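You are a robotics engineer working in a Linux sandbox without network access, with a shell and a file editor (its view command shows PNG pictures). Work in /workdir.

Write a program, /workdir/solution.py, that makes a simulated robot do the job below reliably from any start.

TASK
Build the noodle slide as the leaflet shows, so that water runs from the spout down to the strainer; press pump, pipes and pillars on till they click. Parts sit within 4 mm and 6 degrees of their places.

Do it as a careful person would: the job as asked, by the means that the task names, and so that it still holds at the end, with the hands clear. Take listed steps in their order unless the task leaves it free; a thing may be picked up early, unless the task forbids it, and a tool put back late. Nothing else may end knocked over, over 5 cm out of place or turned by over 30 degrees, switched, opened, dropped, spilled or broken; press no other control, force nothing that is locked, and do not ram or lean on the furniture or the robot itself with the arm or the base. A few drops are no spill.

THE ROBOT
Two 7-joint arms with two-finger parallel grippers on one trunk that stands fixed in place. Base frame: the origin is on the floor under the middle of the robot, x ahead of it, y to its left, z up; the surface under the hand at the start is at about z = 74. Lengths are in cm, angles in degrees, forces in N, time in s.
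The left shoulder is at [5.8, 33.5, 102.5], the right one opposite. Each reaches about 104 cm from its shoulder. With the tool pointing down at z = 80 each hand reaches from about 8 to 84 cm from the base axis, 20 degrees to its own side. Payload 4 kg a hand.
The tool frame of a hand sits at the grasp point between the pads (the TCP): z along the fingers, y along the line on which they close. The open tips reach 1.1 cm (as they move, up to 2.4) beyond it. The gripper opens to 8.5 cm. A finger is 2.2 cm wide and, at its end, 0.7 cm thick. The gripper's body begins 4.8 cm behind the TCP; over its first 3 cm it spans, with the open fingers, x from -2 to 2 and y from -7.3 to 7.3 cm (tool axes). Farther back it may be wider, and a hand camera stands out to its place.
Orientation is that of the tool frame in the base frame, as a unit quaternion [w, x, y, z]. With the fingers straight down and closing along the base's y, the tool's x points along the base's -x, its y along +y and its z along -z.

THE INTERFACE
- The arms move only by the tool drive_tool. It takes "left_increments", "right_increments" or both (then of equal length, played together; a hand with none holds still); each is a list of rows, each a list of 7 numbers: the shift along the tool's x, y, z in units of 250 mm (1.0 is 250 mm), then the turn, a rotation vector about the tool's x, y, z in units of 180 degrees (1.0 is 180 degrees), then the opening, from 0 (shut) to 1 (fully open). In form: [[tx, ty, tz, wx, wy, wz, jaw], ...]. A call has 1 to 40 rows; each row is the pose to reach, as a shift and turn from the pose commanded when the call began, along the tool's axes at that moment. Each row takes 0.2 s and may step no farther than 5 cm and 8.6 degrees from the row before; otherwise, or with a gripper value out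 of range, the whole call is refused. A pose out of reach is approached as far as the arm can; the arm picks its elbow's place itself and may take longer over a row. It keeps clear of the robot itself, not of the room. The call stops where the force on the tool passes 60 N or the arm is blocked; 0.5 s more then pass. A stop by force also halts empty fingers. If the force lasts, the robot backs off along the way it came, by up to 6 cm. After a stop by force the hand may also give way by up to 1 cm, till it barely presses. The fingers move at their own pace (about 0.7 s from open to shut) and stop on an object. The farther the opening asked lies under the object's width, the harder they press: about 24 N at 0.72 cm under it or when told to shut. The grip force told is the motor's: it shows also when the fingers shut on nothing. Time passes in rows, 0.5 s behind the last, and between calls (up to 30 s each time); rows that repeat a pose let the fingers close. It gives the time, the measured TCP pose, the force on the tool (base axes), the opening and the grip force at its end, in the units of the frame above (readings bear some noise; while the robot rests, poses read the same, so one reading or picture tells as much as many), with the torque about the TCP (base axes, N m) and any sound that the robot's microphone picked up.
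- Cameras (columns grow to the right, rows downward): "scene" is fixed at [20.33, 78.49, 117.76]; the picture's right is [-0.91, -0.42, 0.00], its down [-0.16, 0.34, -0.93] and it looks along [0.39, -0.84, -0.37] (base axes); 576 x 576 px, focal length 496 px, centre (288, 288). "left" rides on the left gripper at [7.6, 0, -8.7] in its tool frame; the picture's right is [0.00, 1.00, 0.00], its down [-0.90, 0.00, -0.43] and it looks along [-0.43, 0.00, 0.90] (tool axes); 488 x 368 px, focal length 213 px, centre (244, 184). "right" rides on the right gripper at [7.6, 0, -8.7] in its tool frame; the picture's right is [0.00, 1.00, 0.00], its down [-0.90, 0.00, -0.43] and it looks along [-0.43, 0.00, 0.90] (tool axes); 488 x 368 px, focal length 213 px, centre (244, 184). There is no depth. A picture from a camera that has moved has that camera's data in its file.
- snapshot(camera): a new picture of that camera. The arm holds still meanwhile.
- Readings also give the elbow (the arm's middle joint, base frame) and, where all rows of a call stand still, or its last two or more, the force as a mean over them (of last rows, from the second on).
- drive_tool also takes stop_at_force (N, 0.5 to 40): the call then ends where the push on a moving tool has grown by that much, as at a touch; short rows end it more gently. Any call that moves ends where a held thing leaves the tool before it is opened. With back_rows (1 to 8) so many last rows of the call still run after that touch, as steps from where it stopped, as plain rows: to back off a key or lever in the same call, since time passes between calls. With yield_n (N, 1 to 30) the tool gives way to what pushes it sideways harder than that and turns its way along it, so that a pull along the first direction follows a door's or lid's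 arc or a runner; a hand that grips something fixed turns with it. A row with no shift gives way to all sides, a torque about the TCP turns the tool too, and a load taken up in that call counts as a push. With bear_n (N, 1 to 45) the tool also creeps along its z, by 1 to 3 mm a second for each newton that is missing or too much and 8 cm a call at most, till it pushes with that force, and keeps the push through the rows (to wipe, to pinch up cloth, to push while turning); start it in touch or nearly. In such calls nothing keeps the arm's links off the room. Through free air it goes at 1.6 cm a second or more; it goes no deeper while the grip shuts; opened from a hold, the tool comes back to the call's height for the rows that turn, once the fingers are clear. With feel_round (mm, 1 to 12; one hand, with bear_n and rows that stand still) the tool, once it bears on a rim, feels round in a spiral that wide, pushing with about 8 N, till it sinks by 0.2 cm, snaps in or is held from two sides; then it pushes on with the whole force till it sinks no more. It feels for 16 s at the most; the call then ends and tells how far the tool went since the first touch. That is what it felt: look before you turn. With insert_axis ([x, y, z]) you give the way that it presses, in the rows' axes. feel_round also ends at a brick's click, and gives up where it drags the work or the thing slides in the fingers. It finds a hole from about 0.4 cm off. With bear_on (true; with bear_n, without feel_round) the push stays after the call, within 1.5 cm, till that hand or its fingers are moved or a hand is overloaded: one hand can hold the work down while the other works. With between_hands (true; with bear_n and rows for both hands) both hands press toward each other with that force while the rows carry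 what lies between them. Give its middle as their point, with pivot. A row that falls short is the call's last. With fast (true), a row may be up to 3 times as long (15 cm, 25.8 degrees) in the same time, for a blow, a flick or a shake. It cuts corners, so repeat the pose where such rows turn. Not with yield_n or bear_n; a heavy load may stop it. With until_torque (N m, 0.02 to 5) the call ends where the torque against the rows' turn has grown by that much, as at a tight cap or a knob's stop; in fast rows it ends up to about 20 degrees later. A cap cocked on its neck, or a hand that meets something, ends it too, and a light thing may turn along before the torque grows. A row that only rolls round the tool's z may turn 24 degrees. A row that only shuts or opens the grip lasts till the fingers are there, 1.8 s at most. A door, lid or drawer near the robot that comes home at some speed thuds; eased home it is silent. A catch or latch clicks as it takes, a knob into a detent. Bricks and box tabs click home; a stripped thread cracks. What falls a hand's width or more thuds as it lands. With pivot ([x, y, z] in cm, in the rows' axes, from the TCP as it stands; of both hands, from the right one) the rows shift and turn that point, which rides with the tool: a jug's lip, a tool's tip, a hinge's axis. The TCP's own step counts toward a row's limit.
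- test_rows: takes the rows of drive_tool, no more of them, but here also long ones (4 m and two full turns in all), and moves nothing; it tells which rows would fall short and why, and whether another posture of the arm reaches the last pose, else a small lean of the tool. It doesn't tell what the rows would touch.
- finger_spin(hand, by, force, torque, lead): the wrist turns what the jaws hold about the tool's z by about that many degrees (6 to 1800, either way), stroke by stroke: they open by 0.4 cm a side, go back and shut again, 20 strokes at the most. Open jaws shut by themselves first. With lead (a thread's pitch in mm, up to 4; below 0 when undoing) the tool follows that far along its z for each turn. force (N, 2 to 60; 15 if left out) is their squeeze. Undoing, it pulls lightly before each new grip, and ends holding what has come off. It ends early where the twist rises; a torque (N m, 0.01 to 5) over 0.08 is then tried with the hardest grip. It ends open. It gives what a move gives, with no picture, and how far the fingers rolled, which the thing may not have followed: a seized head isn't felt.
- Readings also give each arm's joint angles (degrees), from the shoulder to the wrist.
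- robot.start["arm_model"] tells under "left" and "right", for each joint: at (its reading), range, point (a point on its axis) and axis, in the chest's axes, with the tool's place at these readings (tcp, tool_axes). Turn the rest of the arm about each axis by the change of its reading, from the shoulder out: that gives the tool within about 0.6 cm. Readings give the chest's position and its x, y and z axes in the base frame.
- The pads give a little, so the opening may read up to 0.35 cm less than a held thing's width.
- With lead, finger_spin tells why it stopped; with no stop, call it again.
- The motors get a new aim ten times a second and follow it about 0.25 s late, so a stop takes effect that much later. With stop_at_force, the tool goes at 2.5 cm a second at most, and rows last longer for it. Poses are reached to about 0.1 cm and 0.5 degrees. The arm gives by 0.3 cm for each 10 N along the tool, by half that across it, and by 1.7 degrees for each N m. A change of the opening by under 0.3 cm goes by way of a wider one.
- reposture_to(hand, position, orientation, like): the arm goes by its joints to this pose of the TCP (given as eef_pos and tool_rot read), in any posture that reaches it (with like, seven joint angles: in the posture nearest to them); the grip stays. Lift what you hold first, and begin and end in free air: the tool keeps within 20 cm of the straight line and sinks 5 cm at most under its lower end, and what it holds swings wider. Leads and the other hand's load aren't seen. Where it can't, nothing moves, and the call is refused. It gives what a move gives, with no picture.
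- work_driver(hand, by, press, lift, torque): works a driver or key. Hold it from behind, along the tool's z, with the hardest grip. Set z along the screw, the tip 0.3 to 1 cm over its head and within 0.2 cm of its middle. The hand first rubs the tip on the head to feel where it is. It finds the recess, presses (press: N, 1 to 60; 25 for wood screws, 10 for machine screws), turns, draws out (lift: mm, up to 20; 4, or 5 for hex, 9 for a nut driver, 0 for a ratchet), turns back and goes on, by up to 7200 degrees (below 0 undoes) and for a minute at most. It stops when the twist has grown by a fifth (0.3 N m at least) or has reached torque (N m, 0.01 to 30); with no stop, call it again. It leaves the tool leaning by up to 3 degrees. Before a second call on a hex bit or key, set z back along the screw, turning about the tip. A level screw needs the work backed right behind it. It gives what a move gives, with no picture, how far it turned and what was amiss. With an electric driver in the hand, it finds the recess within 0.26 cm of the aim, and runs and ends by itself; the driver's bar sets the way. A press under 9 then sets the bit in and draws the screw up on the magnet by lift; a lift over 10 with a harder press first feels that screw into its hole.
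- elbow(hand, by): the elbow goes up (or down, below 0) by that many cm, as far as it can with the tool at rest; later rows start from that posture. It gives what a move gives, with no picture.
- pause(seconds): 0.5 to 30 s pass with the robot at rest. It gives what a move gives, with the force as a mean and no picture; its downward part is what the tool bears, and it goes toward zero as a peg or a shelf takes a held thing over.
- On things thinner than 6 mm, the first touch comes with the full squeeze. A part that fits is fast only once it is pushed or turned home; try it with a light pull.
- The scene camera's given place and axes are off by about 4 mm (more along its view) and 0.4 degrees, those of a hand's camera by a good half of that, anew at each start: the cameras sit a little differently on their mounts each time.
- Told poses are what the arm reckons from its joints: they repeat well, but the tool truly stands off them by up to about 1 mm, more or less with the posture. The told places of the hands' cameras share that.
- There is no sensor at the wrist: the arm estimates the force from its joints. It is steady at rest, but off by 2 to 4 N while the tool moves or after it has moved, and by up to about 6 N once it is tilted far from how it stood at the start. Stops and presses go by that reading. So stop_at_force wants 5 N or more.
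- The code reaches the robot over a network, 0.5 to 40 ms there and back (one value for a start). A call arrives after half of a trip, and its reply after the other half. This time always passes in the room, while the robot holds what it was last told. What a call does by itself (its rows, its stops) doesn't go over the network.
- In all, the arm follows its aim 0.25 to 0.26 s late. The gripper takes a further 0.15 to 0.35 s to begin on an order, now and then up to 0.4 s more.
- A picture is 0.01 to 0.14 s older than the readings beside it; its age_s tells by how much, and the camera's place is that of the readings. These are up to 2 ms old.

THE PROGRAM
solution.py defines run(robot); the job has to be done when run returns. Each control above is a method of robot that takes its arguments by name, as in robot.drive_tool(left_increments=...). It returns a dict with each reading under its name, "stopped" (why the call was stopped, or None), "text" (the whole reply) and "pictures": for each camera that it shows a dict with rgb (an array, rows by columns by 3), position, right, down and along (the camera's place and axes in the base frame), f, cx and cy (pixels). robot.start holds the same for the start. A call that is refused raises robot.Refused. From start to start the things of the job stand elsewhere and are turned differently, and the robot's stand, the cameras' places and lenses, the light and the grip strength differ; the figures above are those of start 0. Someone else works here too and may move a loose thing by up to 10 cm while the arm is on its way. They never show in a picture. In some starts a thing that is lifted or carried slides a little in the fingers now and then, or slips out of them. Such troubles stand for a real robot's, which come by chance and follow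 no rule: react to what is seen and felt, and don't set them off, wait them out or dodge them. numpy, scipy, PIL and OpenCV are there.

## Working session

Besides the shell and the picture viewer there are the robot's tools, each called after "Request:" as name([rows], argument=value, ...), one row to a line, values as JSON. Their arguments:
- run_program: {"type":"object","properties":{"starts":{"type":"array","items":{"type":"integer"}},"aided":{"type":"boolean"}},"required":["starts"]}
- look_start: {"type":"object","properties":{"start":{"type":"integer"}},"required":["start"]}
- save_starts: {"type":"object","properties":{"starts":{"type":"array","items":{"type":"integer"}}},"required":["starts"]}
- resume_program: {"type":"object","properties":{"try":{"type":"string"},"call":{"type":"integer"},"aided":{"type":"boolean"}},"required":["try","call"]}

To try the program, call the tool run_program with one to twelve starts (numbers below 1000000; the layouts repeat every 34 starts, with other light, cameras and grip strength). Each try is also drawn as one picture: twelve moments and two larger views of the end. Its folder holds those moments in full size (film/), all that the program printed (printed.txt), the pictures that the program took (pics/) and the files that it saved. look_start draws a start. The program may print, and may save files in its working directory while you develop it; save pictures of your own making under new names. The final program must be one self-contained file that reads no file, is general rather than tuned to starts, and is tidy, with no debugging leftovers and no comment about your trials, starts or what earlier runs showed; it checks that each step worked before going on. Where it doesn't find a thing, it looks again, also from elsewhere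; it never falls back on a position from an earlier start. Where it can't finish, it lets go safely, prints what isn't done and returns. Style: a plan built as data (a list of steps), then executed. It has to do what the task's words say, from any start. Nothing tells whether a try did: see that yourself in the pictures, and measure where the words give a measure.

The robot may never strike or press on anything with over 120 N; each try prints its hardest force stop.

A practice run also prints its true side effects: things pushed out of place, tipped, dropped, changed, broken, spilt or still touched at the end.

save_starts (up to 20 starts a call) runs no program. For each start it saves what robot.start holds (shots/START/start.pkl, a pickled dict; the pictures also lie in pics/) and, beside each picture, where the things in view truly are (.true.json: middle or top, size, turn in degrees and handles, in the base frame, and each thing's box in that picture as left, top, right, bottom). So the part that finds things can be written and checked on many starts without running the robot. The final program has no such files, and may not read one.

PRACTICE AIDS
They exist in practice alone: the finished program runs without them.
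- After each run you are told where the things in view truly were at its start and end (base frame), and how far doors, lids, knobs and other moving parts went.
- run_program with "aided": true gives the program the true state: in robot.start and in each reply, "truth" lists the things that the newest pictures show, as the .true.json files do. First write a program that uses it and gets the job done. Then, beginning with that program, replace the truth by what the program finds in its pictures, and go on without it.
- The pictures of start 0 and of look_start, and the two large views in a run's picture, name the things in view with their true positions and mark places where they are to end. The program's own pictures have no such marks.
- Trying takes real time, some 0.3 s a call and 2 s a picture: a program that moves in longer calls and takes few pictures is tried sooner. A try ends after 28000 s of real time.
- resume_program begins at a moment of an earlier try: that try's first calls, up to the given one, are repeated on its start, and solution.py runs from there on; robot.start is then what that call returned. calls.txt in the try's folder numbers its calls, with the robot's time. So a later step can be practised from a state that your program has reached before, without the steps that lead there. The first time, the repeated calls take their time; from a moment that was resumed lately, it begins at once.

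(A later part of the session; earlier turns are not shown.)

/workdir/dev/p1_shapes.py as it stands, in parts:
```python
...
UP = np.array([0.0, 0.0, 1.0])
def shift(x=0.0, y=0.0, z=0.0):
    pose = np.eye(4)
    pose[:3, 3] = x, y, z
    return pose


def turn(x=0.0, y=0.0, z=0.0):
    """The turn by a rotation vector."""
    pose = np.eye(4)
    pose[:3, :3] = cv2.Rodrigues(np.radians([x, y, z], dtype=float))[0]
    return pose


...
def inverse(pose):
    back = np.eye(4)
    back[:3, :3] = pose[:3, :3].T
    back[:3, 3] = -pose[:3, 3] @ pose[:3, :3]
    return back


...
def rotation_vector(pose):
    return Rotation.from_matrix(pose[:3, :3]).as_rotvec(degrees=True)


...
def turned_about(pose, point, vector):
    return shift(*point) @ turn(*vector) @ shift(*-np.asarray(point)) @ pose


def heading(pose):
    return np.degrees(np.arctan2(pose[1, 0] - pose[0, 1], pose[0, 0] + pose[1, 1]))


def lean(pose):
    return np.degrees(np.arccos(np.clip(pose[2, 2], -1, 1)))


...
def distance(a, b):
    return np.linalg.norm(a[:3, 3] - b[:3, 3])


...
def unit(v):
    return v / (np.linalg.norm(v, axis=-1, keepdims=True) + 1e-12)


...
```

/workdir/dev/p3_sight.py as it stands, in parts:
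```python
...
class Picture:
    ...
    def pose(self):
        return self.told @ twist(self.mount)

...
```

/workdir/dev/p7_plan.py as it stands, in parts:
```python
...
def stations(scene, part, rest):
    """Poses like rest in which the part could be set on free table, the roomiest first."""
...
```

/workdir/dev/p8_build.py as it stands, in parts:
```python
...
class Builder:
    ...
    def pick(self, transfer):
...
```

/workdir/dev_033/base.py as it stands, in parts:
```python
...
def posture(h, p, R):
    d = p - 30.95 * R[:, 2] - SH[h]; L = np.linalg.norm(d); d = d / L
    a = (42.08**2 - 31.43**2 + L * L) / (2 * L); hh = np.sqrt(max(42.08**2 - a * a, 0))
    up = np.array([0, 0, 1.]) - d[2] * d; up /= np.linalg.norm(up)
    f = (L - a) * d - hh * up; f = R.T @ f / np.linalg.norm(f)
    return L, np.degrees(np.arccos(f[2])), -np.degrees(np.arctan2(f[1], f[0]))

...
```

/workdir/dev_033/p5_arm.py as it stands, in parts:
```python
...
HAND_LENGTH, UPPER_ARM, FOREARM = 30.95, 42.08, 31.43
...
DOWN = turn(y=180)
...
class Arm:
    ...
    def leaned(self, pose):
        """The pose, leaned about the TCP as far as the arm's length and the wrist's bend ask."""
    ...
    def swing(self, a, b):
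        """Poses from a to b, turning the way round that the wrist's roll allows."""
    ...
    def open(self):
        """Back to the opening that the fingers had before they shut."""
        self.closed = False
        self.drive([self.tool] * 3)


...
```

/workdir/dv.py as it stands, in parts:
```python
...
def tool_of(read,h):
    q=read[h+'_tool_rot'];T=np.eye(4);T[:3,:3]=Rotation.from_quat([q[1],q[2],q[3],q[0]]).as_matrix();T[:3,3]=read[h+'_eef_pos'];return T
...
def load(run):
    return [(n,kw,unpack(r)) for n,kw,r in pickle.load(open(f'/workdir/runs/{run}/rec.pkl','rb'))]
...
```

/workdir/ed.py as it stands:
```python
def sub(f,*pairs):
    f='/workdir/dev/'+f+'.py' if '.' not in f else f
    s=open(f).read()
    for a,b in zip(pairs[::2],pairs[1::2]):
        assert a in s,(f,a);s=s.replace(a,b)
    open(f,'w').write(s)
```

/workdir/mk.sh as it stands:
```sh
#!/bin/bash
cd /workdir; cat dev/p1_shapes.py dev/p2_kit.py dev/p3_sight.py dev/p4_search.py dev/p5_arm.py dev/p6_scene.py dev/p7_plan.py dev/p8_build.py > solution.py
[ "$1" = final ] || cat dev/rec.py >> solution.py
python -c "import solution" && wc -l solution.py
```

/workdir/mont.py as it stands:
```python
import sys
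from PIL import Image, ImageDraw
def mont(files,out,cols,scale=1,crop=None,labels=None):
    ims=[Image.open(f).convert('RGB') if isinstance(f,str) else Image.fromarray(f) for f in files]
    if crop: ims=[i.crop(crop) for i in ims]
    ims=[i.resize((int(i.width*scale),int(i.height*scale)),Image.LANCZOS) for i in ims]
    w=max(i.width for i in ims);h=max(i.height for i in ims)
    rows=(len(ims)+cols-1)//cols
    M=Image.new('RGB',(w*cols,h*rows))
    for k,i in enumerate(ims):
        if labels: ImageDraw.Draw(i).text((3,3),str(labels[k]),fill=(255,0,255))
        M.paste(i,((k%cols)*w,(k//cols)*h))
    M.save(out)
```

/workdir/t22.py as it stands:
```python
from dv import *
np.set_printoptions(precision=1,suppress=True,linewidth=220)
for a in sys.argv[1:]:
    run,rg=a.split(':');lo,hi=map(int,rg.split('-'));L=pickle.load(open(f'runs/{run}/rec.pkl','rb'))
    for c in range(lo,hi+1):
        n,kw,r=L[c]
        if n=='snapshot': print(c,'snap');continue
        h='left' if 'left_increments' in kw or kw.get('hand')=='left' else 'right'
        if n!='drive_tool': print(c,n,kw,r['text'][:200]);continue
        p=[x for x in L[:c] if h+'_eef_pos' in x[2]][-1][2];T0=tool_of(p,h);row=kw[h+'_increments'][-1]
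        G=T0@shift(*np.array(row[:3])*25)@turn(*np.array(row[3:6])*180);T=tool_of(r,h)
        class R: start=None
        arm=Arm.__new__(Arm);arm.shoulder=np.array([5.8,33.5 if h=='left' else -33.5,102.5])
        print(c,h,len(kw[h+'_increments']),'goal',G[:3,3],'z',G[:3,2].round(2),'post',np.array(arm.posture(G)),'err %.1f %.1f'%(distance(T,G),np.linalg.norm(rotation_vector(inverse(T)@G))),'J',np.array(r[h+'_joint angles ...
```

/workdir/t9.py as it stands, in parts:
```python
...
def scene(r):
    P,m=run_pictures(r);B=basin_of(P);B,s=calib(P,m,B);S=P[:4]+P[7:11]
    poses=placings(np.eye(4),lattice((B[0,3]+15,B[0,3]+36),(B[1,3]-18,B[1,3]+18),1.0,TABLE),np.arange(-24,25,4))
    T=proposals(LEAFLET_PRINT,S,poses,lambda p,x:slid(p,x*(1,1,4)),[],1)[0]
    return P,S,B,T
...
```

```bash
cd /workdir; python - <<'EOF'
from ed import sub
sub('p5_arm','''        """Poses from a to b, turning the way round that the wrist's roll allows."""
        short = heading(b @ inverse(a))
        ways = []
        for yaw in (short, short - np.copysign(360, short)):
            tilt = rotation_vector(inverse(a) @ turn(z=-yaw) @ b)
            count = int(max(distance(a, b) / 4.4, np.hypot(yaw, np.linalg.norm(tilt)) / 7.5)) + 1
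            poses = [shift(*(b - a)[:3, 3] * k) @ turned_about(a, a[:3, 3], (0, 0, yaw * k)) @ turn(*tilt * k)
                     for k in np.linspace(0, 1, count + 1)]
            rolls = [self.joints[6] * self.side] + [self.posture(pose)[2] for pose in poses]
            ways.append((max(abs(np.unwrap(rolls, period=360)[-1]), 150) + 0.15 * abs(yaw), poses[1:]))
        return [self.leaned(pose) for pose in min(ways, key=lambda way: way[0])[1]]
''','''        """Poses from a to b, turning the way round that the wrist's roll allows. A straight wrist
        may roll either way, so the tool is righted on the way where that keeps the wrist bent."""
        short = heading(b @ inverse(a))
        ways = []
        for yaw, righting in itertools.product((short, short - np.copysign(360, short)), (0, 1)):
            tilt = rotation_vector(inverse(a) @ turn(z=-yaw) @ b)
            count = int(max(distance(a, b) / 4.4, np.hypot(yaw, np.linalg.norm(tilt)) / 7.5)) + 1
            poses = [righted(shift(*(b - a)[:3, 3] * k) @ turned_about(a, a[:3, 3], (0, 0, yaw * k)) @ turn(*tilt * k),
                             righting * np.sin(np.pi * k)) for k in np.linspace(0, 1, count + 1)]
            _, bends, rolls = np.transpose([self.posture(pose) for pose in poses])
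            roll = np.unwrap([self.roll(), *rolls], period=360)[-1]
            ways.append((max(abs(roll), 150) + 0.15 * abs(yaw) + 1.5 * np.maximum(25 - bends, 0).sum() + 5 * righting, poses[1:]))
        return [self.leaned(pose) for pose in min(ways, key=lambda way: way[0])[1]]

    def roll(self):
        return self.joints[6] * self.side

    def eased(self):
        """The tool's pose, rolled back if the wrist's roll is at its limit."""
        return self.tool @ turn(z=-np.copysign(60, self.roll()) if abs(self.roll()) > 172 else 0)
''','''class Arm:
''','''def righted(pose, share):
    """The tool's pose with a share of its lean taken out."""
    return turned_about(pose, pose[:3, 3], unit(np.cross(UP, pose[:3, 2])) * lean(pose @ DOWN) * share)


class Arm:
''')
sub('p7_plan','for pose in (arm.tool, goal))','for pose in (arm.eased(), goal))')
EOF
cat > t69.py <<'EOF'
from dv import *
np.set_printoptions(precision=0,suppress=True,linewidth=220)
L=pickle.load(open('runs/034_start114/rec.pkl','rb'));a=tool_of(L[181][2],'right');b=tool_of(L[182][2],'right')
arm=Arm.__new__(Arm);arm.shoulder=np.array([5.8,-33.5,102.5]);arm.side=-1;arm.joints=np.array(L[181][2]['right_joint angles'])
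w=arm.swing(a,b);print(np.array([(*arm.posture(p),lean(p@DOWN)) for p in w]).T)
EOF
python t69.py
```

```text
[[  43.   44.   46.   47.   47.   48.   48.   48.   48.   47.   47.   46.   45.   44.   43.   42.   40.   39.   38.   37.   37.   36.   36.   36.   36.   37.   37.   38.   39.   41.   42.]
 [  56.   57.   58.   59.   60.   61.   61.   61.   60.   59.   57.   55.   53.   51.   49.   47.   44.   43.   41.   41.   40.   41.   42.   44.   47.   49.   53.   56.   60.   63.   67.]
 [  26.   28.   29.   29.   28.   26.   24.   21.   18.   14.   10.    5.   -0.   -6.  -12.  -19.  -27.  -36.  -45.  -55.  -66.  -76.  -86.  -95. -104. -111. -118. -124. -129. -133. -137.]
 [  48.   45.   43.   40.   37.   35.   32.   30.   27.   25.   23.   21.   19.   17.   16.   15.   15.   15.   16.   17.   18.   20.   22.   25.   27.   29.   32.   34.   37.   40.   42.]]
```

```bash
cd /workdir; python - <<'EOF'
from ed import sub
sub('rec','''                b.pick(t); arm = t.arm
                spot = next(s for s in stations(b.scene, t.part, np.eye(4)) if s[1, 3] * arm.side > 0 and s[0, 3] > b.scene.table[0] - 12)
''','''                arm = t.arm
                spot = next((s for s in stations(b.scene, t.part, np.eye(4)) if s[1, 3] * arm.side > 0 and s[0, 3] > b.scene.table[0] - 13), t.part.pose)
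                b.pick(t)
''','a = rng.uniform(25, 55)','a = rng.uniform(35, 60)')
EOF
./mk.sh
```

```text
1879 solution.py
```

Request:
run_program(starts=[115,116,117,118,119,120], aided=true)

```text
start 115: the program ran to its end; ended at 1818 s after 871 calls; force stops 0; side effects: ns spout on the floor; picture: runs/037_start115/film.png
truly, at the start (base frame, cm): green chute middle [41.0, 37.5, 76.4], turned -93.0 degrees; green chute middle [49.5, 38.9, 76.4], turned 96.0 degrees; green chute middle [59.1, 34.1, 76.4], turned -87.0 degrees; green chute middle [71.0, 40.0, 76.4], turned -72.0 degrees; blue filter sleeve middle [32.0, -4.2, 75.4], turned -59.0 degrees; water spout middle [29.7, 27.7, 75.6], turned -107.0 degrees; noodle strainer middle [75.6, -31.6, 76.0], turned -111.0 degrees; red relish pot middle [66.6, -22.1, 76.0], turned 87.0 degrees; red relish pot middle [32.2, -15.1, 76.0], turned 131.0 degrees; red pillar middle [51.4, -14.1, 82.4], turned -59.0 degrees; yellow pillar middle [70.5, -8.8, 80.4], turned 121.0 degrees; blue pillar middle [48.7, -28.0, 78.4], turned -126.0 degrees; white pillar middle [37.7, -42.3, 76.4], turned -8.0 degrees; little white pump middle [40.6, -14.4, 76.4], turned -51.0 degrees; long green pipe middle [55.2, -32.5, 79.9], turned -59.0 degrees; short brown pipe middle [57.2, -38.8, 78.3], turned 4.0 degrees
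truly, at the end (base frame, cm): green chute middle [49.8, -1.6, 88.4], turned 0.0 degrees; green chute middle [59.5, 8.8, 83.7], turned -88.0 degrees; green chute middle [45.1, -24.8, 75.9], turned 91.0 degrees; green chute middle [53.8, 15.8, 80.6], turned 180.0 degrees; blue filter sleeve middle [47.0, 11.4, 76.0], turned 25.0 degrees; noodle strainer middle [42.3, 16.4, 76.6], turned -76.0 degrees; red relish pot middle [55.0, 6.5, 76.6], turned -176.0 degrees; red relish pot middle [49.4, 4.4, 76.6], turned 157.0 degrees; red pillar middle [43.0, 8.5, 83.0], turned 0.0 degrees; yellow pillar middle [49.9, -1.6, 81.0], turned 90.0 degrees; blue pillar middle [60.0, 5.3, 79.0], turned -90.0 degrees; white pillar middle [53.3, 15.5, 77.2], turned 0.0 degrees; little white pump middle [47.0, 11.4, 77.0], turned -10.0 degrees; long green pipe middle [47.0, 11.4, 83.9], turned -11.0 degrees; short brown pipe middle [57.2, -38.8, 78.3], turned 4.0 degrees; noodle slide basin middle [51.5, 6.9, 75.8], turned -90.0 degrees
the right arm keeps its posture
press the pump onto the round peg: scattered
set a red pot into the far ring: the red pot lies too crooked in the fingers
set a red pot into the far ring: the left hand fell short of its aim
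set a red pot into the far ring: the left hand fell short of its aim
set a red pot into the far ring: the left hand fell short of its aim
set a red pot into the far ring: the left hand fell short of its aim
set a red pot into the far ring: the left hand fell short of its aim
set a red pot into the far ring: the left hand fell short of its aim
set a chute on the blue pillar: the chute doesn't go on
set a chute on the blue pillar: the chute doesn't sit right
set a chute on the red pillar: the left hand fell short of its aim
set a chute on the red pillar: the left hand fell short of its aim
set a chute on the red pillar: the left hand fell short of its aim
set a chute on the red pillar: the left hand fell short of its aim
set a chute on the red pillar: the left hand fell short of its aim
set a chute on the red pillar: the left hand fell short of its aim
set a chute on the red pillar: the left hand fell short of its aim
set a chute on the red pillar: the left hand fell short of its aim
set a chute on the red pillar: the left hand fell short of its aim
set a chute on the red pillar: the left hand fell short of its aim
set a chute on the red pillar: the left hand fell short of its aim
set a chute on the red pillar: the left hand fell short of its aim
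set a chute on the red pillar: the left hand fell short of its aim
set a chute on the red pillar: the left hand fell short of its aim
set a chute on the red pillar: the left hand fell short of its aim
set a chute on the red pillar: the left hand fell short of its aim
withdrawing: the left hand fell short of its aim
withdrawing: the left hand fell short of its aim
withdrawing: the left hand fell short of its aim
not done: set a chute on the red pillar
not done: press the brown pipe onto the green pipe
not done: set the spout on the brown pipe, over the top chute

start 116: the program ran to its end; ended at 427 s after 225 calls; force stops 0; side effects: none; picture: runs/037_start116/film.png
truly, at the start (base frame, cm): green chute middle [44.5, 24.6, 76.4], turned -69.0 degrees; green chute middle [53.6, 20.4, 76.4], turned 90.0 degrees; green chute middle [60.3, 23.9, 76.4], turned 90.0 degrees; green chute middle [73.8, 28.7, 76.4], turned -142.0 degrees; blue filter sleeve middle [36.8, -12.1, 75.4], turned -115.0 degrees; water spout middle [69.9, 13.8, 75.6], turned 30.0 degrees; noodle strainer middle [52.1, -28.9, 76.0], turned -88.0 degrees; red relish pot middle [48.4, -40.7, 76.0], turned 155.0 degrees; red relish pot middle [61.3, -27.9, 76.0], turned 137.0 degrees; red pillar middle [74.3, -23.9, 82.4], turned -32.0 degrees; yellow pillar middle [43.2, -32.1, 80.4], turned 155.0 degrees; blue pillar middle [68.8, -32.2, 78.4], turned 100.0 degrees; white pillar middle [74.1, -52.5, 76.4], turned -175.0 degrees; little white pump middle [37.3, -39.9, 76.4], turned 107.0 degrees; long green pipe middle [57.5, -38.7, 79.9], turned -79.0 degrees; short brown pipe middle [63.1, -46.1, 78.3], turned -155.0 degrees
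truly, at the end (base frame, cm): green chute middle [44.5, 24.6, 76.4], turned -69.0 degrees; green chute middle [53.6, 20.4, 76.4], turned 90.0 degrees; green chute middle [60.2, 23.9, 76.4], turned 89.0 degrees; green chute middle [75.0, 21.8, 75.9], turned -148.0 degrees; blue filter sleeve middle [39.2, 13.9, 75.4], turned 87.0 degrees; water spout middle [63.1, 13.1, 75.6], turned 105.0 degrees; noodle strainer middle [52.2, -27.2, 77.3], turned -167.0 degrees; red relish pot middle [48.1, -49.7, 76.0], turned 174.0 degrees; red relish pot middle [61.3, -27.9, 76.0], turned 137.0 degrees; red pillar middle [74.3, -23.9, 82.4], turned -32.0 degrees; yellow pillar middle [43.2, -32.1, 80.4], turned 155.0 degrees; blue pillar middle [68.8, -32.2, 78.4], turned 100.0 degrees; white pillar middle [74.1, -52.5, 76.4], turned -175.0 degrees; little white pump middle [52.0, -3.5, 77.0], turned 88.0 degrees; long green pipe middle [57.5, -38.7, 79.9], turned -79.0 degrees; short brown pipe middle [63.1, -46.1, 78.3], turned -155.0 degrees
press the pump onto the round peg: scattered
slip the blue sleeve over the pump: the right hand fell short of its aim
slip the blue sleeve over the pump: the right hand fell short of its aim
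slip the blue sleeve over the pump: the right hand fell short of its aim
slip the blue sleeve over the pump: the right hand fell short of its aim
slip the blue sleeve over the pump: the right hand fell short of its aim
slip the blue sleeve over the pump: the right hand fell short of its aim
slip the blue sleeve over the pump: the right hand fell short of its aim
slip the blue sleeve over the pump: the right hand fell short of its aim
slip the blue sleeve over the pump: the right hand fell short of its aim
slip the blue sleeve over the pump: the right hand fell short of its aim
slip the blue sleeve over the pump: the right hand fell short of its aim
slip the blue sleeve over the pump: the right hand fell short of its aim
slip the blue sleeve over the pump: the right hand fell short of its aim
slip the blue sleeve over the pump: the right hand fell short of its aim
withdrawing: the right hand fell short of its aim
withdrawing: the right hand fell short of its aim
withdrawing: the right hand fell short of its aim
not done: slip the blue sleeve over the pump
not done: set a red pot into the near ring
not done: set a red pot into the far ring
not done: set the strainer into the large ring
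not done: press the green pipe onto the pump
not done: press the white pillar onto the white peg
not done: press the blue pillar onto the blue peg
not done: press the yellow pillar onto the yellow peg
not done: press the red pillar onto the red peg
not done: set a chute on the white pillar
not done: set a chute on the blue pillar
not done: set a chute on the yellow pillar
not done: set a chute on the red pillar
not done: press the brown pipe onto the green pipe
not done: set the spout on the brown pipe, over the top chute

start 117: the program ran to its end; ended at 1169 s after 653 calls; force stops 0; side effects: none; picture: runs/037_start117/film.png
truly, at the start (base frame, cm): green chute middle [56.0, 35.4, 76.4], turned -86.0 degrees; green chute middle [63.2, 34.3, 76.4], turned 89.0 degrees; green chute middle [73.1, 28.2, 76.4], turned -80.0 degrees; green chute middle [86.1, 36.9, 76.4], turned 67.0 degrees; blue filter sleeve middle [64.6, -23.5, 75.4], turned 136.0 degrees; water spout middle [48.6, 31.5, 75.6], turned 84.0 degrees; noodle strainer middle [47.1, -10.1, 76.0], turned 4.0 degrees; red relish pot middle [68.1, -45.9, 76.0], turned 161.0 degrees; red relish pot middle [86.6, -39.9, 76.0], turned -31.0 degrees; red pillar middle [56.2, -24.0, 82.4], turned 155.0 degrees; yellow pillar middle [50.1, -22.0, 80.4], turned -157.0 degrees; blue pillar middle [68.6, -38.2, 78.4], turned -105.0 degrees; white pillar middle [75.4, -24.9, 76.4], turned -17.0 degrees; little white pump middle [55.9, -33.0, 76.4], turned 94.0 degrees; long green pipe middle [65.9, -31.5, 79.9], turned -69.0 degrees; short brown pipe middle [77.3, -35.1, 78.3], turned 72.0 degrees
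truly, at the end (base frame, cm): green chute middle [64.5, -6.5, 88.4], turned 1.0 degrees; green chute middle [57.8, 3.7, 92.4], turned -89.0 degrees; green chute middle [68.0, 10.5, 80.4], turned 180.0 degrees; green chute middle [74.8, 0.2, 84.4], turned 90.0 degrees; blue filter sleeve middle [61.8, 6.6, 76.0], turned 152.0 degrees; water spout middle [60.1, 8.1, 97.2], turned 136.0 degrees; noodle strainer middle [57.1, 11.5, 76.6], turned -68.0 degrees; red relish pot middle [69.6, 1.5, 76.6], turned 140.0 degrees; red relish pot middle [64.0, -0.6, 76.6], turned 26.0 degrees; red pillar middle [57.8, 3.6, 83.0], turned 179.0 degrees; yellow pillar middle [64.6, -6.5, 81.0], turned -180.0 degrees; blue pillar middle [74.7, 0.3, 79.0], turned -90.0 degrees; white pillar middle [67.9, 10.5, 77.0], turned 0.0 degrees; little white pump middle [61.8, 6.5, 77.0], turned 109.0 degrees; long green pipe middle [61.8, 6.5, 83.9], turned -43.0 degrees; short brown pipe middle [61.8, 6.5, 92.7], turned 66.0 degrees
press the pump onto the round peg: scattered
set a red pot into the far ring: the red pot slipped out of the fingers
set the spout on the brown pipe, over the top chute: the right hand fell short of its aim
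set the spout on the brown pipe, over the top chute: the right hand fell short of its aim
the right arm keeps its posture

start 118: the program ran to its end; ended at 1672 s after 748 calls; force stops 0; side effects: ns red pillar on the floor; picture: runs/037_start118/film.png
truly, at the start (base frame, cm): green chute middle [50.8, 25.3, 76.4], turned -80.0 degrees; green chute middle [58.6, 24.8, 76.4], turned 90.0 degrees; green chute middle [66.1, 28.2, 76.4], turned -90.0 degrees; green chute middle [79.5, 35.7, 76.4], turned 23.0 degrees; blue filter sleeve middle [85.2, -39.9, 75.4], turned -36.0 degrees; water spout middle [42.0, 21.6, 75.6], turned 100.0 degrees; noodle strainer middle [50.1, -27.8, 76.0], turned -70.0 degrees; red relish pot middle [64.9, -31.2, 76.0], turned -4.0 degrees; red relish pot middle [43.3, -39.8, 76.0], turned -125.0 degrees; red pillar middle [42.7, -47.2, 82.4], turned -72.0 degrees; yellow pillar middle [78.0, -23.3, 80.4], turned -84.0 degrees; blue pillar middle [50.6, -39.3, 78.4], turned -66.0 degrees; white pillar middle [43.0, 7.8, 76.4], turned 14.0 degrees; little white pump middle [42.0, -14.1, 76.4], turned -9.0 degrees; long green pipe middle [67.7, -42.3, 79.9], turned -79.0 degrees; short brown pipe middle [58.3, -40.4, 78.3], turned 167.0 degrees
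truly, at the end (base frame, cm): green chute middle [55.5, 47.1, 75.9], turned -177.0 degrees; green chute middle [58.6, 24.8, 76.4], turned 90.0 degrees; green chute middle [66.1, 28.2, 76.4], turned -90.0 degrees; green chute middle [79.5, 35.7, 76.4], turned 23.0 degrees; blue filter sleeve middle [56.9, 1.4, 76.0], turned -133.0 degrees; water spout middle [52.8, 42.3, 75.1], turned 119.0 degrees; noodle strainer middle [52.3, 6.4, 76.6], turned -130.0 degrees; red relish pot middle [64.9, -3.4, 76.6], turned 5.0 degrees; red relish pot middle [59.3, -5.6, 76.6], turned -52.0 degrees; red pillar middle [24.9, -57.8, 1.3], turned 17.0 degrees; yellow pillar middle [59.8, -11.6, 81.0], turned -90.0 degrees; blue pillar middle [69.9, -4.7, 79.0], turned -91.0 degrees; white pillar middle [63.0, 5.4, 77.0], turned 0.0 degrees; little white pump middle [56.9, 1.4, 77.0], turned 26.0 degrees; long green pipe middle [56.9, 1.4, 83.9], turned -42.0 degrees; short brown pipe middle [58.3, -40.4, 78.3], turned 167.0 degrees
press the pump onto the round peg: scattered
set a red pot into the far ring: the red pot lies too crooked in the fingers
press the red pillar onto the red peg: the red pillar isn't to be seen
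press the red pillar onto the red peg: the red pillar isn't to be seen
press the red pillar onto the red peg: the red pillar isn't to be seen
press the red pillar onto the red peg: no grip on the red pillar was within reach
press the red pillar onto the red peg: the red pillar isn't to be seen
press the red pillar onto the red peg: the red pillar isn't to be seen
press the red pillar onto the red peg: no grip on the red pillar was within reach
press the red pillar onto the red peg: the red pillar isn't to be seen
press the red pillar onto the red peg: the red pillar isn't where it was
press the red pillar onto the red peg: the red pillar isn't to be seen
press the red pillar onto the red peg: the red pillar isn't to be seen
press the red pillar onto the red peg: the red pillar isn't to be seen
press the red pillar onto the red peg: the red pillar isn't to be seen
press the red pillar onto the red peg: the red pillar isn't to be seen
press the red pillar onto the red peg: no grip on the red pillar was within reach
press the red pillar onto the red peg: the red pillar isn't to be seen
not done: press the red pillar onto the red peg
not done: set a chute on the white pillar
not done: set a chute on the blue pillar
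not done: set a chute on the yellow pillar
not done: set a chute on the red pillar
not done: press the brown pipe onto the green pipe
not done: set the spout on the brown pipe, over the top chute

start 119: the program ran to its end; ended at 1310 s after 724 calls; force stops 0; side effects: none; picture: runs/037_start119/film.png
truly, at the start (base frame, cm): green chute middle [45.6, 39.5, 76.4], turned -93.0 degrees; green chute middle [53.6, 34.5, 76.4], turned 87.0 degrees; green chute middle [67.0, 36.0, 76.4], turned -86.0 degrees; green chute middle [77.9, 41.2, 76.4], turned -104.0 degrees; blue filter sleeve middle [39.9, -15.1, 75.4], turned 82.0 degrees; water spout middle [36.7, 19.0, 75.6], turned 92.0 degrees; noodle strainer middle [51.2, -16.9, 76.0], turned 180.0 degrees; red relish pot middle [65.7, -21.5, 76.0], turned 150.0 degrees; red relish pot middle [51.4, -34.9, 76.0], turned -179.0 degrees; red pillar middle [64.7, -12.2, 82.4], turned -69.0 degrees; yellow pillar middle [79.0, -27.3, 80.4], turned -142.0 degrees; blue pillar middle [75.6, -14.0, 78.4], turned -43.0 degrees; white pillar middle [64.5, -38.6, 76.4], turned -155.0 degrees; little white pump middle [43.7, -26.7, 76.4], turned -15.0 degrees; long green pipe middle [58.1, -32.4, 79.9], turned -58.0 degrees; short brown pipe middle [67.4, -28.2, 78.3], turned -79.0 degrees
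truly, at the end (base frame, cm): green chute middle [47.9, 8.6, 92.4], turned -90.0 degrees; green chute middle [64.9, 5.3, 84.4], turned 90.0 degrees; green chute middle [58.1, 15.5, 80.4], turned 180.0 degrees; green chute middle [54.7, -1.5, 88.4], turned 0.0 degrees; blue filter sleeve middle [51.9, 11.5, 76.0], turned 128.0 degrees; water spout middle [50.2, 13.1, 97.2], turned 135.0 degrees; noodle strainer middle [47.3, 16.5, 76.6], turned -73.0 degrees; red relish pot middle [54.2, 4.4, 76.6], turned -124.0 degrees; red relish pot middle [59.8, 6.6, 76.6], turned -98.0 degrees; red pillar middle [47.9, 8.6, 83.0], turned -90.0 degrees; yellow pillar middle [54.8, -1.5, 81.0], turned 179.0 degrees; blue pillar middle [64.9, 5.4, 79.0], turned -90.0 degrees; white pillar middle [58.0, 15.5, 77.0], turned 180.0 degrees; little white pump middle [51.9, 11.5, 77.0], turned -42.0 degrees; long green pipe middle [51.9, 11.5, 83.9], turned -7.0 degrees; short brown pipe middle [51.9, 11.5, 92.7], turned -76.0 degrees
the right arm keeps its posture
the right arm keeps its posture
the right arm keeps its posture
press the pump onto the round peg: scattered
the right arm keeps its posture
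the right arm keeps its posture
the right arm keeps its posture
set a red pot into the far ring: the red pot doesn't go on
set a chute on the red pillar: the chute isn't to be seen

start 120: the program ran to its end; ended at 853 s after 530 calls; force stops 0; side effects: none; picture: runs/037_start120/film.png
truly, at the start (base frame, cm): green chute middle [48.0, 13.7, 76.4], turned -86.0 degrees; green chute middle [57.7, 14.2, 76.4], turned 96.0 degrees; green chute middle [40.5, 17.4, 76.4], turned -88.0 degrees; green chute middle [75.2, 15.9, 76.4], turned 18.0 degrees; blue filter sleeve middle [43.9, -45.2, 75.4], turned -92.0 degrees; water spout middle [42.7, -8.1, 75.6], turned 103.0 degrees; noodle strainer middle [55.9, -42.2, 76.0], turned 39.0 degrees; red relish pot middle [71.4, -59.1, 76.0], turned 21.0 degrees; red relish pot middle [46.9, -53.0, 76.0], turned -133.0 degrees; red pillar middle [59.7, -54.9, 82.4], turned 76.0 degrees; yellow pillar middle [89.6, -38.0, 80.4], turned -29.0 degrees; blue pillar middle [77.9, -44.6, 78.4], turned 99.0 degrees; white pillar middle [67.2, -41.5, 76.4], turned 52.0 degrees; little white pump middle [45.0, -33.8, 76.4], turned -112.0 degrees; long green pipe middle [69.7, -51.1, 79.9], turned -80.0 degrees; short brown pipe middle [53.5, -60.9, 78.3], turned -151.0 degrees
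truly, at the end (base frame, cm): green chute middle [70.0, -14.7, 84.4], turned 90.0 degrees; green chute middle [53.0, -11.3, 92.4], turned -90.0 degrees; green chute middle [63.2, -4.5, 80.4], turned -180.0 degrees; green chute middle [59.8, -21.5, 88.4], turned 0.0 degrees; blue filter sleeve middle [57.0, -8.5, 76.0], turned -66.0 degrees; water spout middle [55.3, -6.9, 97.2], turned 135.0 degrees; noodle strainer middle [52.4, -3.5, 76.6], turned -88.0 degrees; red relish pot middle [59.3, -15.6, 76.6], turned 26.0 degrees; red relish pot middle [65.0, -13.4, 76.6], turned 135.0 degrees; red pillar middle [53.0, -11.4, 83.0], turned 90.0 degrees; yellow pillar middle [59.9, -21.5, 81.0], turned 90.0 degrees; blue pillar middle [70.0, -14.6, 79.0], turned 90.0 degrees; white pillar middle [63.1, -4.5, 77.0], turned 90.0 degrees; little white pump middle [57.0, -8.5, 77.0], turned -118.0 degrees; long green pipe middle [57.0, -8.5, 83.9], turned -41.0 degrees; short brown pipe middle [57.0, -8.5, 92.7], turned -107.0 degrees
press the pump onto the round peg: scattered
```

```bash
cd /workdir; for s in 115 116 117; do echo == $s; grep -n "fell short" runs/037_start$s/trace.txt | cut -c1-70 | awk -F'[][]' '{print $2}' | uniq | tr '\n' ' '; echo; done; grep -v "^\[[0-9]*\]       " runs/037_start116/trace.txt | sed -n '/slip the blue sleeve/,$p' | head -16 | cut -c1-240
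```

```text
== 115
345 366 386 405 426 446 834 
== 116
209 210 211 212 213 214 215 216 217 218 219 220 221 222 
== 117
599 602 
[168] attempt  slip the blue sleeve over the pump 0
[168] rearrange  (blue sleeve) 0
[168]     plan_detour -> (T(1.8 left blue sleeve <[56.45 41.76 76.16] yaw15.4 lean90.0> tilt66 o5.8 [0.55 0.   1.84] 165 180) <[37.81 13.86 76.16] yaw0.0 lean90.0>)  27s
[168] pick  T(1.8 left blue sleeve <[56.45 41.76 76.16] yaw15.4 lean90.0> tilt66 o5.8 [0.55 0.   1.84] 165 180)
[173]     relocate ->  blue sleeve<[56.26 41.77 76.16] yaw-179.0 lean90.0> 
[179]     pick ->  w4.32 hold <[-0.04  0.   -0.09] yaw-0.1 lean0.6> 14s
[183]     check_hold -> ([-0.01 -0.    0.01  0.   -0.1   0.05] 0.48)
[188]     relocate ->  blue sleeve<[37.91 13.59 76.16] yaw179.8 lean90.0> 
[188]     set_down ->   9s
[188] attempt  slip the blue sleeve over the pump 0
[188] rearrange  (blue sleeve) 0
[188]     plan_detour -> (T(9.4 right blue sleeve <[37.91 13.59 76.16] yaw179.8 lean90.0> tilt54 o5.8 [1.21 0.   2.48] 0 135) <[39.21 13.86 74.  ] yaw0.0 lean0.0>)  26s
[188] pick  T(9.4 right blue sleeve <[37.91 13.59 76.16] yaw179.8 lean90.0> tilt54 o5.8 [1.21 0.   2.48] 0 135)
[193]     relocate ->  blue sleeve<[38.02 13.59 76.16] yaw179.6 lean90.0> 
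[199]     pick ->  w4.4 hold <[ 0.03 -0.03 -0.13] yaw-0.1 lean0.8> 16s
[203]     check_hold -> ([-0.02 -0.    0.03 -0.01 -0.27 -0.11] 0.48)
```

```bash
cd /workdir; python t22.py 037_start116:199-213 | cut -c1-200; echo; python t22.py 037_start115:336-348 | cut -c1-200; echo;  python t22.py 037_start115:826-835 | cut -c1-200; echo; python t22.py 037_start117:592-606 | cut -c1-200
```

```text
199 snap
200 right 2 goal [40.5 13.6 81.4] z [-0.6  0.  -0.8] post [ 70.8 102.1  41.4] err 0.1 0.2 J [ 38.1  72.8 -12.6  34.3 -12.9  99.4 -44.4] E [ 37.9  -8.6 115. ] 
201 right 14 goal [38.3 14.7 81.3] z [ 0.6 -0.6 -0.6] post [ 67.3  94.2 133.5] err 0.1 0.3 J [  89.5   74.1   34.7   50.4   14.3   86.  -119.9] E [  7.    7.6 113.6] 
202 right 1 goal [38.3 14.7 79.6] z [ 0.6 -0.6 -0.6] post [ 67.4  93.3 134.3] err 0.0 0.3 J [  89.5   75.5   34.4   50.6   13.8   84.7 -121.2] E [  7.    7.8 112.7] 
203 snap
204 right 1 goal [38.3 14.7 78.2] z [ 0.6 -0.6 -0.6] post [ 67.6  92.8 135.2] err 0.1 0.3 J [  89.5   77.3   34.4   49.8   13.6   84.5 -122.1] E [  7.    8.1 111.4] 
205 right 9 goal [38.3 14.7 75.9] z [ 0.6 -0.6 -0.6] post [ 67.8  91.9 136. ] err 0.5 0.2 J [  89.2   79.    34.1   48.8   13.2   84.1 -122.9] E [  7.3   8.4 110.1] stopped in row 9 (right hand): the 
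206 right 3 goal [38.3 14.7 76.5] z [ 0.6 -0.6 -0.6] post [ 67.9  92.5 135.6] err 0.0 0.0 J [  89.2   79.    34.1   48.8   13.2   84.1 -122.9] E [  7.2   8.4 110.1] 
207 right 5 goal [34.3 18.7 80.5] z [ 0.6 -0.6 -0.6] post [ 70.7 103.2 130.3] err 0.1 0.4 J [  86.1   78.5   18.1   35.4   26.4   98.6 -126.5] E [  9.4   8.1 110.7] 
208 snap
209 right 6 goal [34.3 18.7 96.1] z [ 0.6 -0.5 -0.6] post [ 70.4 109.8 121.9] err 4.8 2.5 J [  85.6   70.1   17.    34.2   30.2  105.7 -120.5] E [  9.6   6.5 116.6] 
210 right 2 goal [34.3 18.7 96. ] z [ 0.6 -0.5 -0.6] post [ 70.5 109.8 121.9] err 4.8 2.5 J [  85.6   70.2   17.    34.1   30.2  105.7 -120.5] E [  9.6   6.5 116.5] 
211 right 2 goal [34.3 18.7 96. ] z [ 0.6 -0.5 -0.6] post [ 70.4 109.8 122. ] err 4.8 2.5 J [  85.6   70.2   17.    34.1   30.2  105.7 -120.5] E [  9.6   6.5 116.5] 
212 right 2 goal [34.3 18.7 96. ] z [ 0.6 -0.5 -0.6] post [ 70.4 109.8 122. ] err 4.8 2.5 J [  85.6   70.2   17.    34.1   30.2  105.7 -120.5] E [  9.6   6.5 116.6] 
213 right 2 goal [34.3 18.7 96. ] z [ 0.6 -0.5 -0.6] post [ 70.4 109.8 122. ] err 4.8 2.5 J [  85.6   70.2   17.    34.1   30.2  105.7 -120.5] E [  9.6   6.5 116.6] 

336 right 6 goal [ 43.8 -28.4 108. ] z [ 0.4 -0.  -0.9] post [42.1 50.4 14.5] err 0.2 0.1 J [ 12.7  -7.2   2.6 112.1   5.8  50.7 -12.6] E [  1.  -34.7 144.2] 
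337 snap
338 right 6 goal [ 66.8 -28.4 108.1] z [ 0.4 -0.  -0.9] post [58.7 56.2  7.3] err 0.1 0.3 J [ 8.6 23.4  5.1 75.7 -0.4 55.9 -4.2] E [ 22.6 -31.  141.1] 
339 snap
340 right 8 goal [ 63.8   3.6 108.1] z [ 0.4  0.  -0.9] post [67.3 73.1 41.6] err 0.2 0.4 J [ 42.3  39.1   7.5  49.5  11.   72.  -39. ] E [ 26.  -15.5 135.1] 
341 snap
342 right 5 goal [ 43.8  -4.4 108.1] z [ 0.4  0.  -0.9] post [50.9 60.7 57.6] err 0.1 0.1 J [ 54.5   9.9   7.   94.5  19.6  59.8 -55.4] E [ 10.7 -27.3 143.9] 
343 snap
344 right 11 goal [ 35.9 -52.  108.1] z [ 0. -0. -1.] post [50.8 80.1 -6.5] err 0.1 0.5 J [13.3  7.5 53.5 95.  -6.5 80.7 16.2] E [ 12.  -32.4 144.1] 
345 left 18 goal [ 28.8 -22.2  95.4] z [ 0.7  0.5 -0.6] post [  70.6  109.2 -117.9] err 9.5 6.9 J [  69.8   50.5  -32.8   68.9   58.7  103.9 -138.2] E [ 17.8   2.9 129.5] 
346 left 12 goal [ 46.4  32.7 108. ] z [ 0.4  0.  -0.9] post [43.4 49.4 -2.2] err 0.2 0.4 J [ 31.7  -5.3  29.1 110.3   4.1  49.2  -4. ] E [  3.3  35.4 144.4] 
347 snap
348 left 6 goal [ 69.5  32.7 108. ] z [ 0.4  0.  -0.9] post [60.7 58.1 -1.2] err 0.2 0.3 J [ 17.2  28.1  29.2  71.3 -18.7  59.4  12.4] E [ 25.4  27.7 139.5] 

826 snap
827 left 7 goal [56.  34.5 97.8] z [ 0.1 -0.1 -1. ] post [  53.3   60.5 -145.5] err 0.2 0.1 J [  22.4   27.7   42.    89.9  -27.1   65.5 -126.5] E [ 24.7  26.1 139.5] 
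828 left 23 goal [ 40.7 -25.3  97.8] z [ 0.8 -0.  -0.6] post [  60.7   67.4 -110.9] err 0.2 0.3 J [  93.4   49.8   24.8   71.8   44.8   56.6 -103.2] E [  4.7   0.7 129.5] 
829 left 7 goal [ 40.7 -25.3  79.4] z [ 0.8 -0.  -0.6] post [  59.6   59.8 -130.8] err 0.1 0.4 J [  94.    67.2   25.6   73.7   48.1   46.2 -121.3] E [  3.9  -5.8 118.5] 
830 snap
831 left 1 goal [ 40.8 -25.3  77.9] z [ 0.8 -0.  -0.6] post [  59.9   58.5 -130.3] err 0.1 0.5 J [  93.3   67.5   25.1   74.6   48.1   43.9 -121.6] E [  4.4  -6.  118.3] 
832 left 9 goal [ 40.8 -25.3  75.8] z [ 0.8 -0.  -0.6] post [  60.1   58.  -132.1] err 0.4 0.7 J [  93.2   70.1   25.    72.6   47.4   44.9 -122. ] E [  4.4  -6.6 116.6] stopped in row 9 (left hand): 
833 left 3 goal [ 40.8 -25.3  76.2] z [ 0.8  0.  -0.6] post [  60.4   58.9 -131.3] err 0.0 0.8 J [  92.9   69.7   24.7   72.8   47.3   44.5 -121.7] E [  4.6  -6.5 116.9] 
834 left 5 goal [ 35.1 -25.3  80.3] z [ 0.8  0.  -0.6] post [  59.2   62.3 -130.3] err 1.8 0.2 J [  95.3   65.3   20.7   75.2   49.5   49.8 -123.4] E [  3.   -5.2 119.9] 
835 left 3 goal [ 36.5 -25.2  79.2] z [ 0.8  0.  -0.6] post [  59.3   61.2 -130.9] err 0.0 0.2 J [  95.3   65.3   20.8   75.1   49.4   49.8 -123.4] E [  3.   -5.2 119.9] 

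592 right 2 goal [ 71.7 -23.9  78.8] z [ 0.6  0.  -0.8] post [ 47.1  12.5 -25.3] err 0.1 0.2 J [  5.8  49.3  -7.8 102.3 134.7  15.9  39.9] E [ 37.7 -30.3 130. ] 
593 right 10 goal [ 71.7 -23.9  76.5] z [ 0.6  0.  -0.8] post [ 47.1  14.6 -20.2] err 0.1 0.5 J [  4.4  52.5 -10.4 102.1 136.8  19.6  38.4] E [ 39.2 -31.  128.2] 
594 right 3 goal [ 71.7 -23.9  76.6] z [ 0.6 -0.  -0.8] post [ 47.1  15.1 -20.5] err 0.2 0.3 J [  4.5  52.6 -10.2 102.  136.6  19.2  38.6] E [ 39.3 -30.9 128.2] 
595 right 5 goal [ 67.2 -23.9  81.8] z [ 0.6 -0.  -0.8] post [ 42.8  14.4 -24.4] err 0.1 0.0 J [  5.5  42.8  -9.8 110.7 133.4  18.4  39.3] E [ 34.4 -30.8 133.4] 
596 snap
597 right 5 goal [ 67.2 -23.9  96.1] z [ 0.6 -0.  -0.8] post [  46.1   13.5 -132.5] err 0.1 0.2 J [ 40.3  29.7  40.6 105.2 130.7 -16.2  33.2] E [ 22.6 -19.8 138.8] 
598 right 28 goal [ 70.6 -22.6  96. ] z [-0. -0. -1.] post [70.4 91.6 -9.2] err 0.1 0.1 J [  25.8   63.1   72.5   36.6  120.1 -102.3 -151.4] E [ 40.5 -17.5 121. ] 
599 right 11 goal [ 72.2 -21.9  96. ] z [ 0.1 -0.2 -1. ] post [69.9 86.1 77.3] err 1.3 55.0 J [  27.1   70.7  101.1   36.9   93.3 -111.6 -175.3] E [ 42.1 -16.  115.8] 
600 right 22 goal [ 58.1 -33.3 100.4] z [ 0.  0. -1.] post [  59.7   76.8 -156.4] err 0.0 0.6 J [ 36.4  51.4  86.1  74.6 127.6 -96.9  15.4] E [ 33.4 -14.2 128.3] 
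601 right 22 goal [ 37.8 -50.4 107.4] z [-0. -0. -1.] post [51.  79.1 12. ] err 0.2 0.4 J [  8.9   8.   43.7  94.3 174.7 -79.9 175.4] E [ 12.3 -32.7 144.1] 
602 right 2 goal [ 36. -52. 108.] z [-0.  0. -1.] post [50.8 80.1 -6.5] err 2.5 14.2 J [  5.9   7.8  40.   94.3 175.3 -79.8 175.5] E [ 12.1 -33.1 144.1] 
603 right 22 goal [ 37.1 -50.9 107.7] z [-0.  0. -1.] post [ 51.   79.8 172.6] err 0.0 0.6 J [ 22.    9.6  61.8  94.9 171.6 -80.5  18.8] E [ 13.4 -31.  143.9] 
604 right 23 goal [ 36.1 -51.9 108. ] z [ 0. -0. -1.] post [ 50.8  80.1 -21. ] err 0.0 0.4 J [  29.6   37.2  108.1   95.1  144.8  -96.7 -112. ] E [ 29.2 -21.4 135.6] 
605 right 2 goal [ 36. -52. 108.] z [-0.  0. -1.] post [50.8 80.1 -6.5] err 0.1 0.3 J [  27.5   40.5  111.3   95.1  141.9  -99.8 -123. ] E [ 31.3 -21.4 134.1] 
606 left 6 goal [ 53.8  32.9 107.9] z [ 0.4  0.  -0.9] post [48.5 49.8 -1.4] err 0.1 0.3 J [ -9.7   6.7 -11.5  98.5   2.9  50.2  -2.6] E [ 10.7  34.4 144.3] 
```

```bash
cd /workdir; cat > t70.py <<'EOF'
from dv import *
np.set_printoptions(precision=0,suppress=True,linewidth=220)
def extra(T,side):
    sh=np.array([5.8,33.5*side,102.5]);w=T[:3,3]-HAND_LENGTH*T[:3,2];way=w-sh;s=np.linalg.norm(way);way=way/s
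    along=(UPPER_ARM**2-FOREARM**2+s*s)/(2*s);up=unit(UP-way[2]*way);rise=np.sqrt(max(UPPER_ARM**2-along**2,0))*up
    f=unit((s-along)*way-rise);n=np.cross(way,up);d=np.cross(f,n)
    return np.degrees(np.arcsin(T[:3,2]@d)),np.degrees(np.arctan2(-side*way[1],way[0])),w[0],w[1]*side,s
for pat in sys.argv[1:]:
  for d in sorted(glob.glob(f'runs/{pat}*')):
    L=pickle.load(open(d+'/rec.pkl','rb'));o=[]
    for c,(n,kw,r) in enumerate(L):
        if n=='drive_tool':
            h='left' if 'left_increments' in kw else 'right';o.append((*extra(tool_of(r,h),1 if h=='left' else -1),*r[h+'_joint angles'],c))
    o=np.array(o);i=o[:,0].argmin();j=o[:,1].argmax();k=(o[:,2]+100*(o[:,3]>10)).argmin()
    print(d[5:],'droop',o[i,[0,9,10,12]],'azim',o[j,[1,2,3,4,12]],'minx',o[k,[2,3,12]],'J5',o[:,9].min().round(),o[:,9].max().round())
EOF
python t70.py 033 037 034_start114 030 031; grep -n "unwind" runs/037_start119/trace.txt runs/037_start115/trace.txt | head -20
```

```text
033_start102 droop [30. 24. 32. 70.] azim [ 58.  33.  -9.  52. 336.] minx [ 33.  -9. 336.] J5 -20.0 39.0
033_start103 droop [26. 46. 35. 62.] azim [ 56.  38. -14.  65. 368.] minx [ 32.   4. 126.] J5 -43.0 47.0
033_start104 droop [ 25.  10.  25. 279.] azim [ 64.  33. -22.  66.  46.] minx [ 28.  10. 450.] J5 -35.0 44.0
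033_start105 droop [ 24.  33.  28. 353.] azim [ 62.  34. -18.  59. 393.] minx [ 33. -16.  72.] J5 -18.0 67.0
033_start106 droop [25. 25. 27. 71.] azim [ 51.  45. -16.  64. 338.] minx [ 37.  10. 362.] J5 -19.0 36.0
033_start107 droop [ 26.  34.  32. 185.] azim [ 60.  36. -19.  65. 238.] minx [ 36. -19. 238.] J5 -19.0 45.0
033_start108 droop [16. 20. 17. 71.] azim [ 63.  32. -18.  66. 411.] minx [ 27.   5. 331.] J5 -22.0 47.0
033_start109 droop [ 24.   7.  25. 233.] azim [ 50.  49. -17.  70. 296.] minx [ 37.   6. 235.] J5 -42.0 36.0
033_start110 droop [ 23.   8.  23. 167.] azim [ 61.  40. -27.  70. 343.] minx [35.  8.  9.] J5 -27.0 34.0
033_start111 droop [ 26.   6.  26. 335.] azim [ 57.  40. -19.  63. 215.] minx [36.  9. 20.] J5 -28.0 50.0
033_start112 droop [ 14. -62.  30. 381.] azim [ 66.  33. -27.  68. 203.] minx [26. 10. 28.] J5 -62.0 39.0
033_start113 droop [27. 14. 28. 55.] azim [ 65.  33. -25.  69.  68.] minx [ 25.   8. 221.] J5 -55.0 49.0
037_start115 droop [-27. 125.  57. 290.] azim [ 90.   6.  -3.  37. 292.] minx [  6.  -3. 292.] J5 -140.0 128.0
037_start116 droop [-25. -30. -30.  57.] azim [ 81.  16. -36.  71. 210.] minx [ 16. -36. 210.] J5 -36.0 32.0
037_start117 droop [-29. 150.  37. 590.] azim [ 55.  22.  10.  32. 100.] minx [27. 10. 98.] J5 -64.0 175.0
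037_start118 droop [-48.  30. -58.  83.] azim [ 80.  18. -35.  69. 311.] minx [ 18. -35. 311.] J5 -36.0 163.0
037_start119 droop [-40. -20. -41.  60.] azim [ 80.  15. -19.  56. 342.] minx [ 15. -19. 340.] J5 -176.0 53.0
037_start120 droop [-24. -39. -32.  79.] azim [ 56.  40. -18.  66. 386.] minx [ 37.  -0. 146.] J5 -49.0 111.0
034_start114 droop [-34.  10. -35.  82.] azim [ 63.  32. -18.  59. 153.] minx [ 26.   8. 593.] J5 -92.0 43.0
030_start68 droop [ 10.  29.  29. 290.] azim [ 57.  38. -17.  60.  50.] minx [ 31.  10. 237.] J5 -61.0 47.0
030_start71 droop [-34. 143.  46. 378.] azim [ 67.  29. -21.  60. 368.] minx [ 29. -21. 368.] J5 -151.0 143.0
030_start72 droop [ 14. -45.  35. 429.] azim [ 52.  45. -16.  68. 617.] minx [ 37.  10. 114.] J5 -86.0 31.0
030_start76 droop [  7. -89.  73. 313.] azim [ 59.  40. -23.  68. 429.] minx [ 30.   8. 790.] J5 -89.0 32.0
030_start78 droop [ 24.  -2.  23. 616.] azim [ 66.  33. -27.  68. 174.] minx [ 27.   9. 237.] J5 -35.0 59.0
030_start79 droop [-21. 121.  67. 329.] azim [ 94.   2. -19.  54. 393.] minx [  2. -19. 393.] J5 -47.0 121.0
031_start80 droop [ 16.  -5.  16. 199.] azim [ 63.  32. -18.  63. 107.] minx [ 26.   9. 501.] J5 -36.0 86.0
031_start81 droop [ -31. -134.   48.  444.] azim [ 62.  34. -19.  60. 644.] minx [ 25.   9. 492.] J5 -134.0 31.0
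031_start82 droop [ 25. -25.  27. 429.] azim [ 57.  43. -23.  72. 260.] minx [ 31.   9. 495.] J5 -40.0 30.0
031_start83 droop [ 24.  49.  32. 164.] azim [ 48.  52. -18.  69. 166.] minx [ 44.  10. 621.] J5 -50.0 49.0
031_start84 droop [ 26.  39.  32. 108.] azim [ 53.  42. -14.  64.  46.] minx [ 37.  10. 164.] J5 -50.0 47.0
031_start85 droop [ 22.  -6.  22. 436.] azim [ 63.  36. -26.  67. 534.] minx [35.  9. 19.] J5 -54.0 34.0
runs/037_start119/trace.txt:16:[82]     unwind ->  [ -87.4   41.6 -104.1   92.1 -139.7  -97.4  140.3] 
runs/037_start119/trace.txt:22:[104]     unwind ->  [ -84.3   46.7 -109.5   92.3 -135.3 -102.5  134. ] 
runs/037_start119/trace.txt:28:[123]     unwind ->  [ -84.3   46.7 -109.5   92.3 -135.3 -102.5  134. ] 
runs/037_start119/trace.txt:35:[142]     unwind ->  [ -85.    46.1 -109.1   92.4 -135.8 -101.9  134.7] 
runs/037_start119/trace.txt:36:[151]     unwind ->  [ -85.    46.1 -109.1   92.4 -135.8 -101.9  134.7] 
runs/037_start119/trace.txt:42:[160]     unwind ->  [ -84.6   46.7 -109.4   91.8 -135.6 -102.4  134.9] 
runs/037_start119/trace.txt:54:[181]     unwind ->  [-30.8   5.7   2.2  93.9  -0.4  80.3   8. ] 5s
runs/037_start119/trace.txt:129:[313]     unwind ->  [-28.4   6.3   4.8  93.2  -0.5  81.    8. ] 4s
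runs/037_start119/trace.txt:307:[614]     unwind ->  [-30.4   5.9   2.7  93.7  -0.6  80.2   8.3] 
runs/037_start115/trace.txt:21:[101]     unwind ->  [ -87.5   41.1 -103.7   92.4 -140.   -97.   140.6] 
runs/037_start115/trace.txt:27:[120]     unwind ->  [-30.6   6.1   2.6  93.8  -0.5  80.2   8.2] 6s
runs/037_start115/trace.txt:138:[335]     unwind ->  [-29.6   6.6   3.9  93.5  -1.   80.3   8.6] 
runs/037_start115/trace.txt:151:[355]     unwind ->  [-30.1   6.    3.   93.6  -0.4  80.3   8.2] 
runs/037_start115/trace.txt:160:[365]     unwind ->  [-29.3   5.6   3.2  94.    0.1  80.1   7.5] 
runs/037_start115/trace.txt:165:[376]     unwind ->  [-28.6   5.6   4.1  93.9  -0.3  80.3   7.5] 4s
runs/037_start115/trace.txt:190:[415]     unwind ->  [-27.4   5.8   5.5  94.1  -0.6  79.9   8. ] 
runs/037_start115/trace.txt:199:[425]     unwind ->  [-27.6   6.2   5.7  93.3  -0.8  80.6   8.8] 
runs/037_start115/trace.txt:204:[436]     unwind ->  [-28.7   6.3   4.3  93.3  -0.4  80.5   8.1] 3s
runs/037_start115/trace.txt:314:[622]     unwind ->  [-29.5   6.5   3.5  93.4  -0.6  80.7   8. ] 
runs/037_start115/trace.txt:389:[752]     unwind ->  [-28.    6.1   4.5  93.9  -0.4  79.8   7.8] 
```

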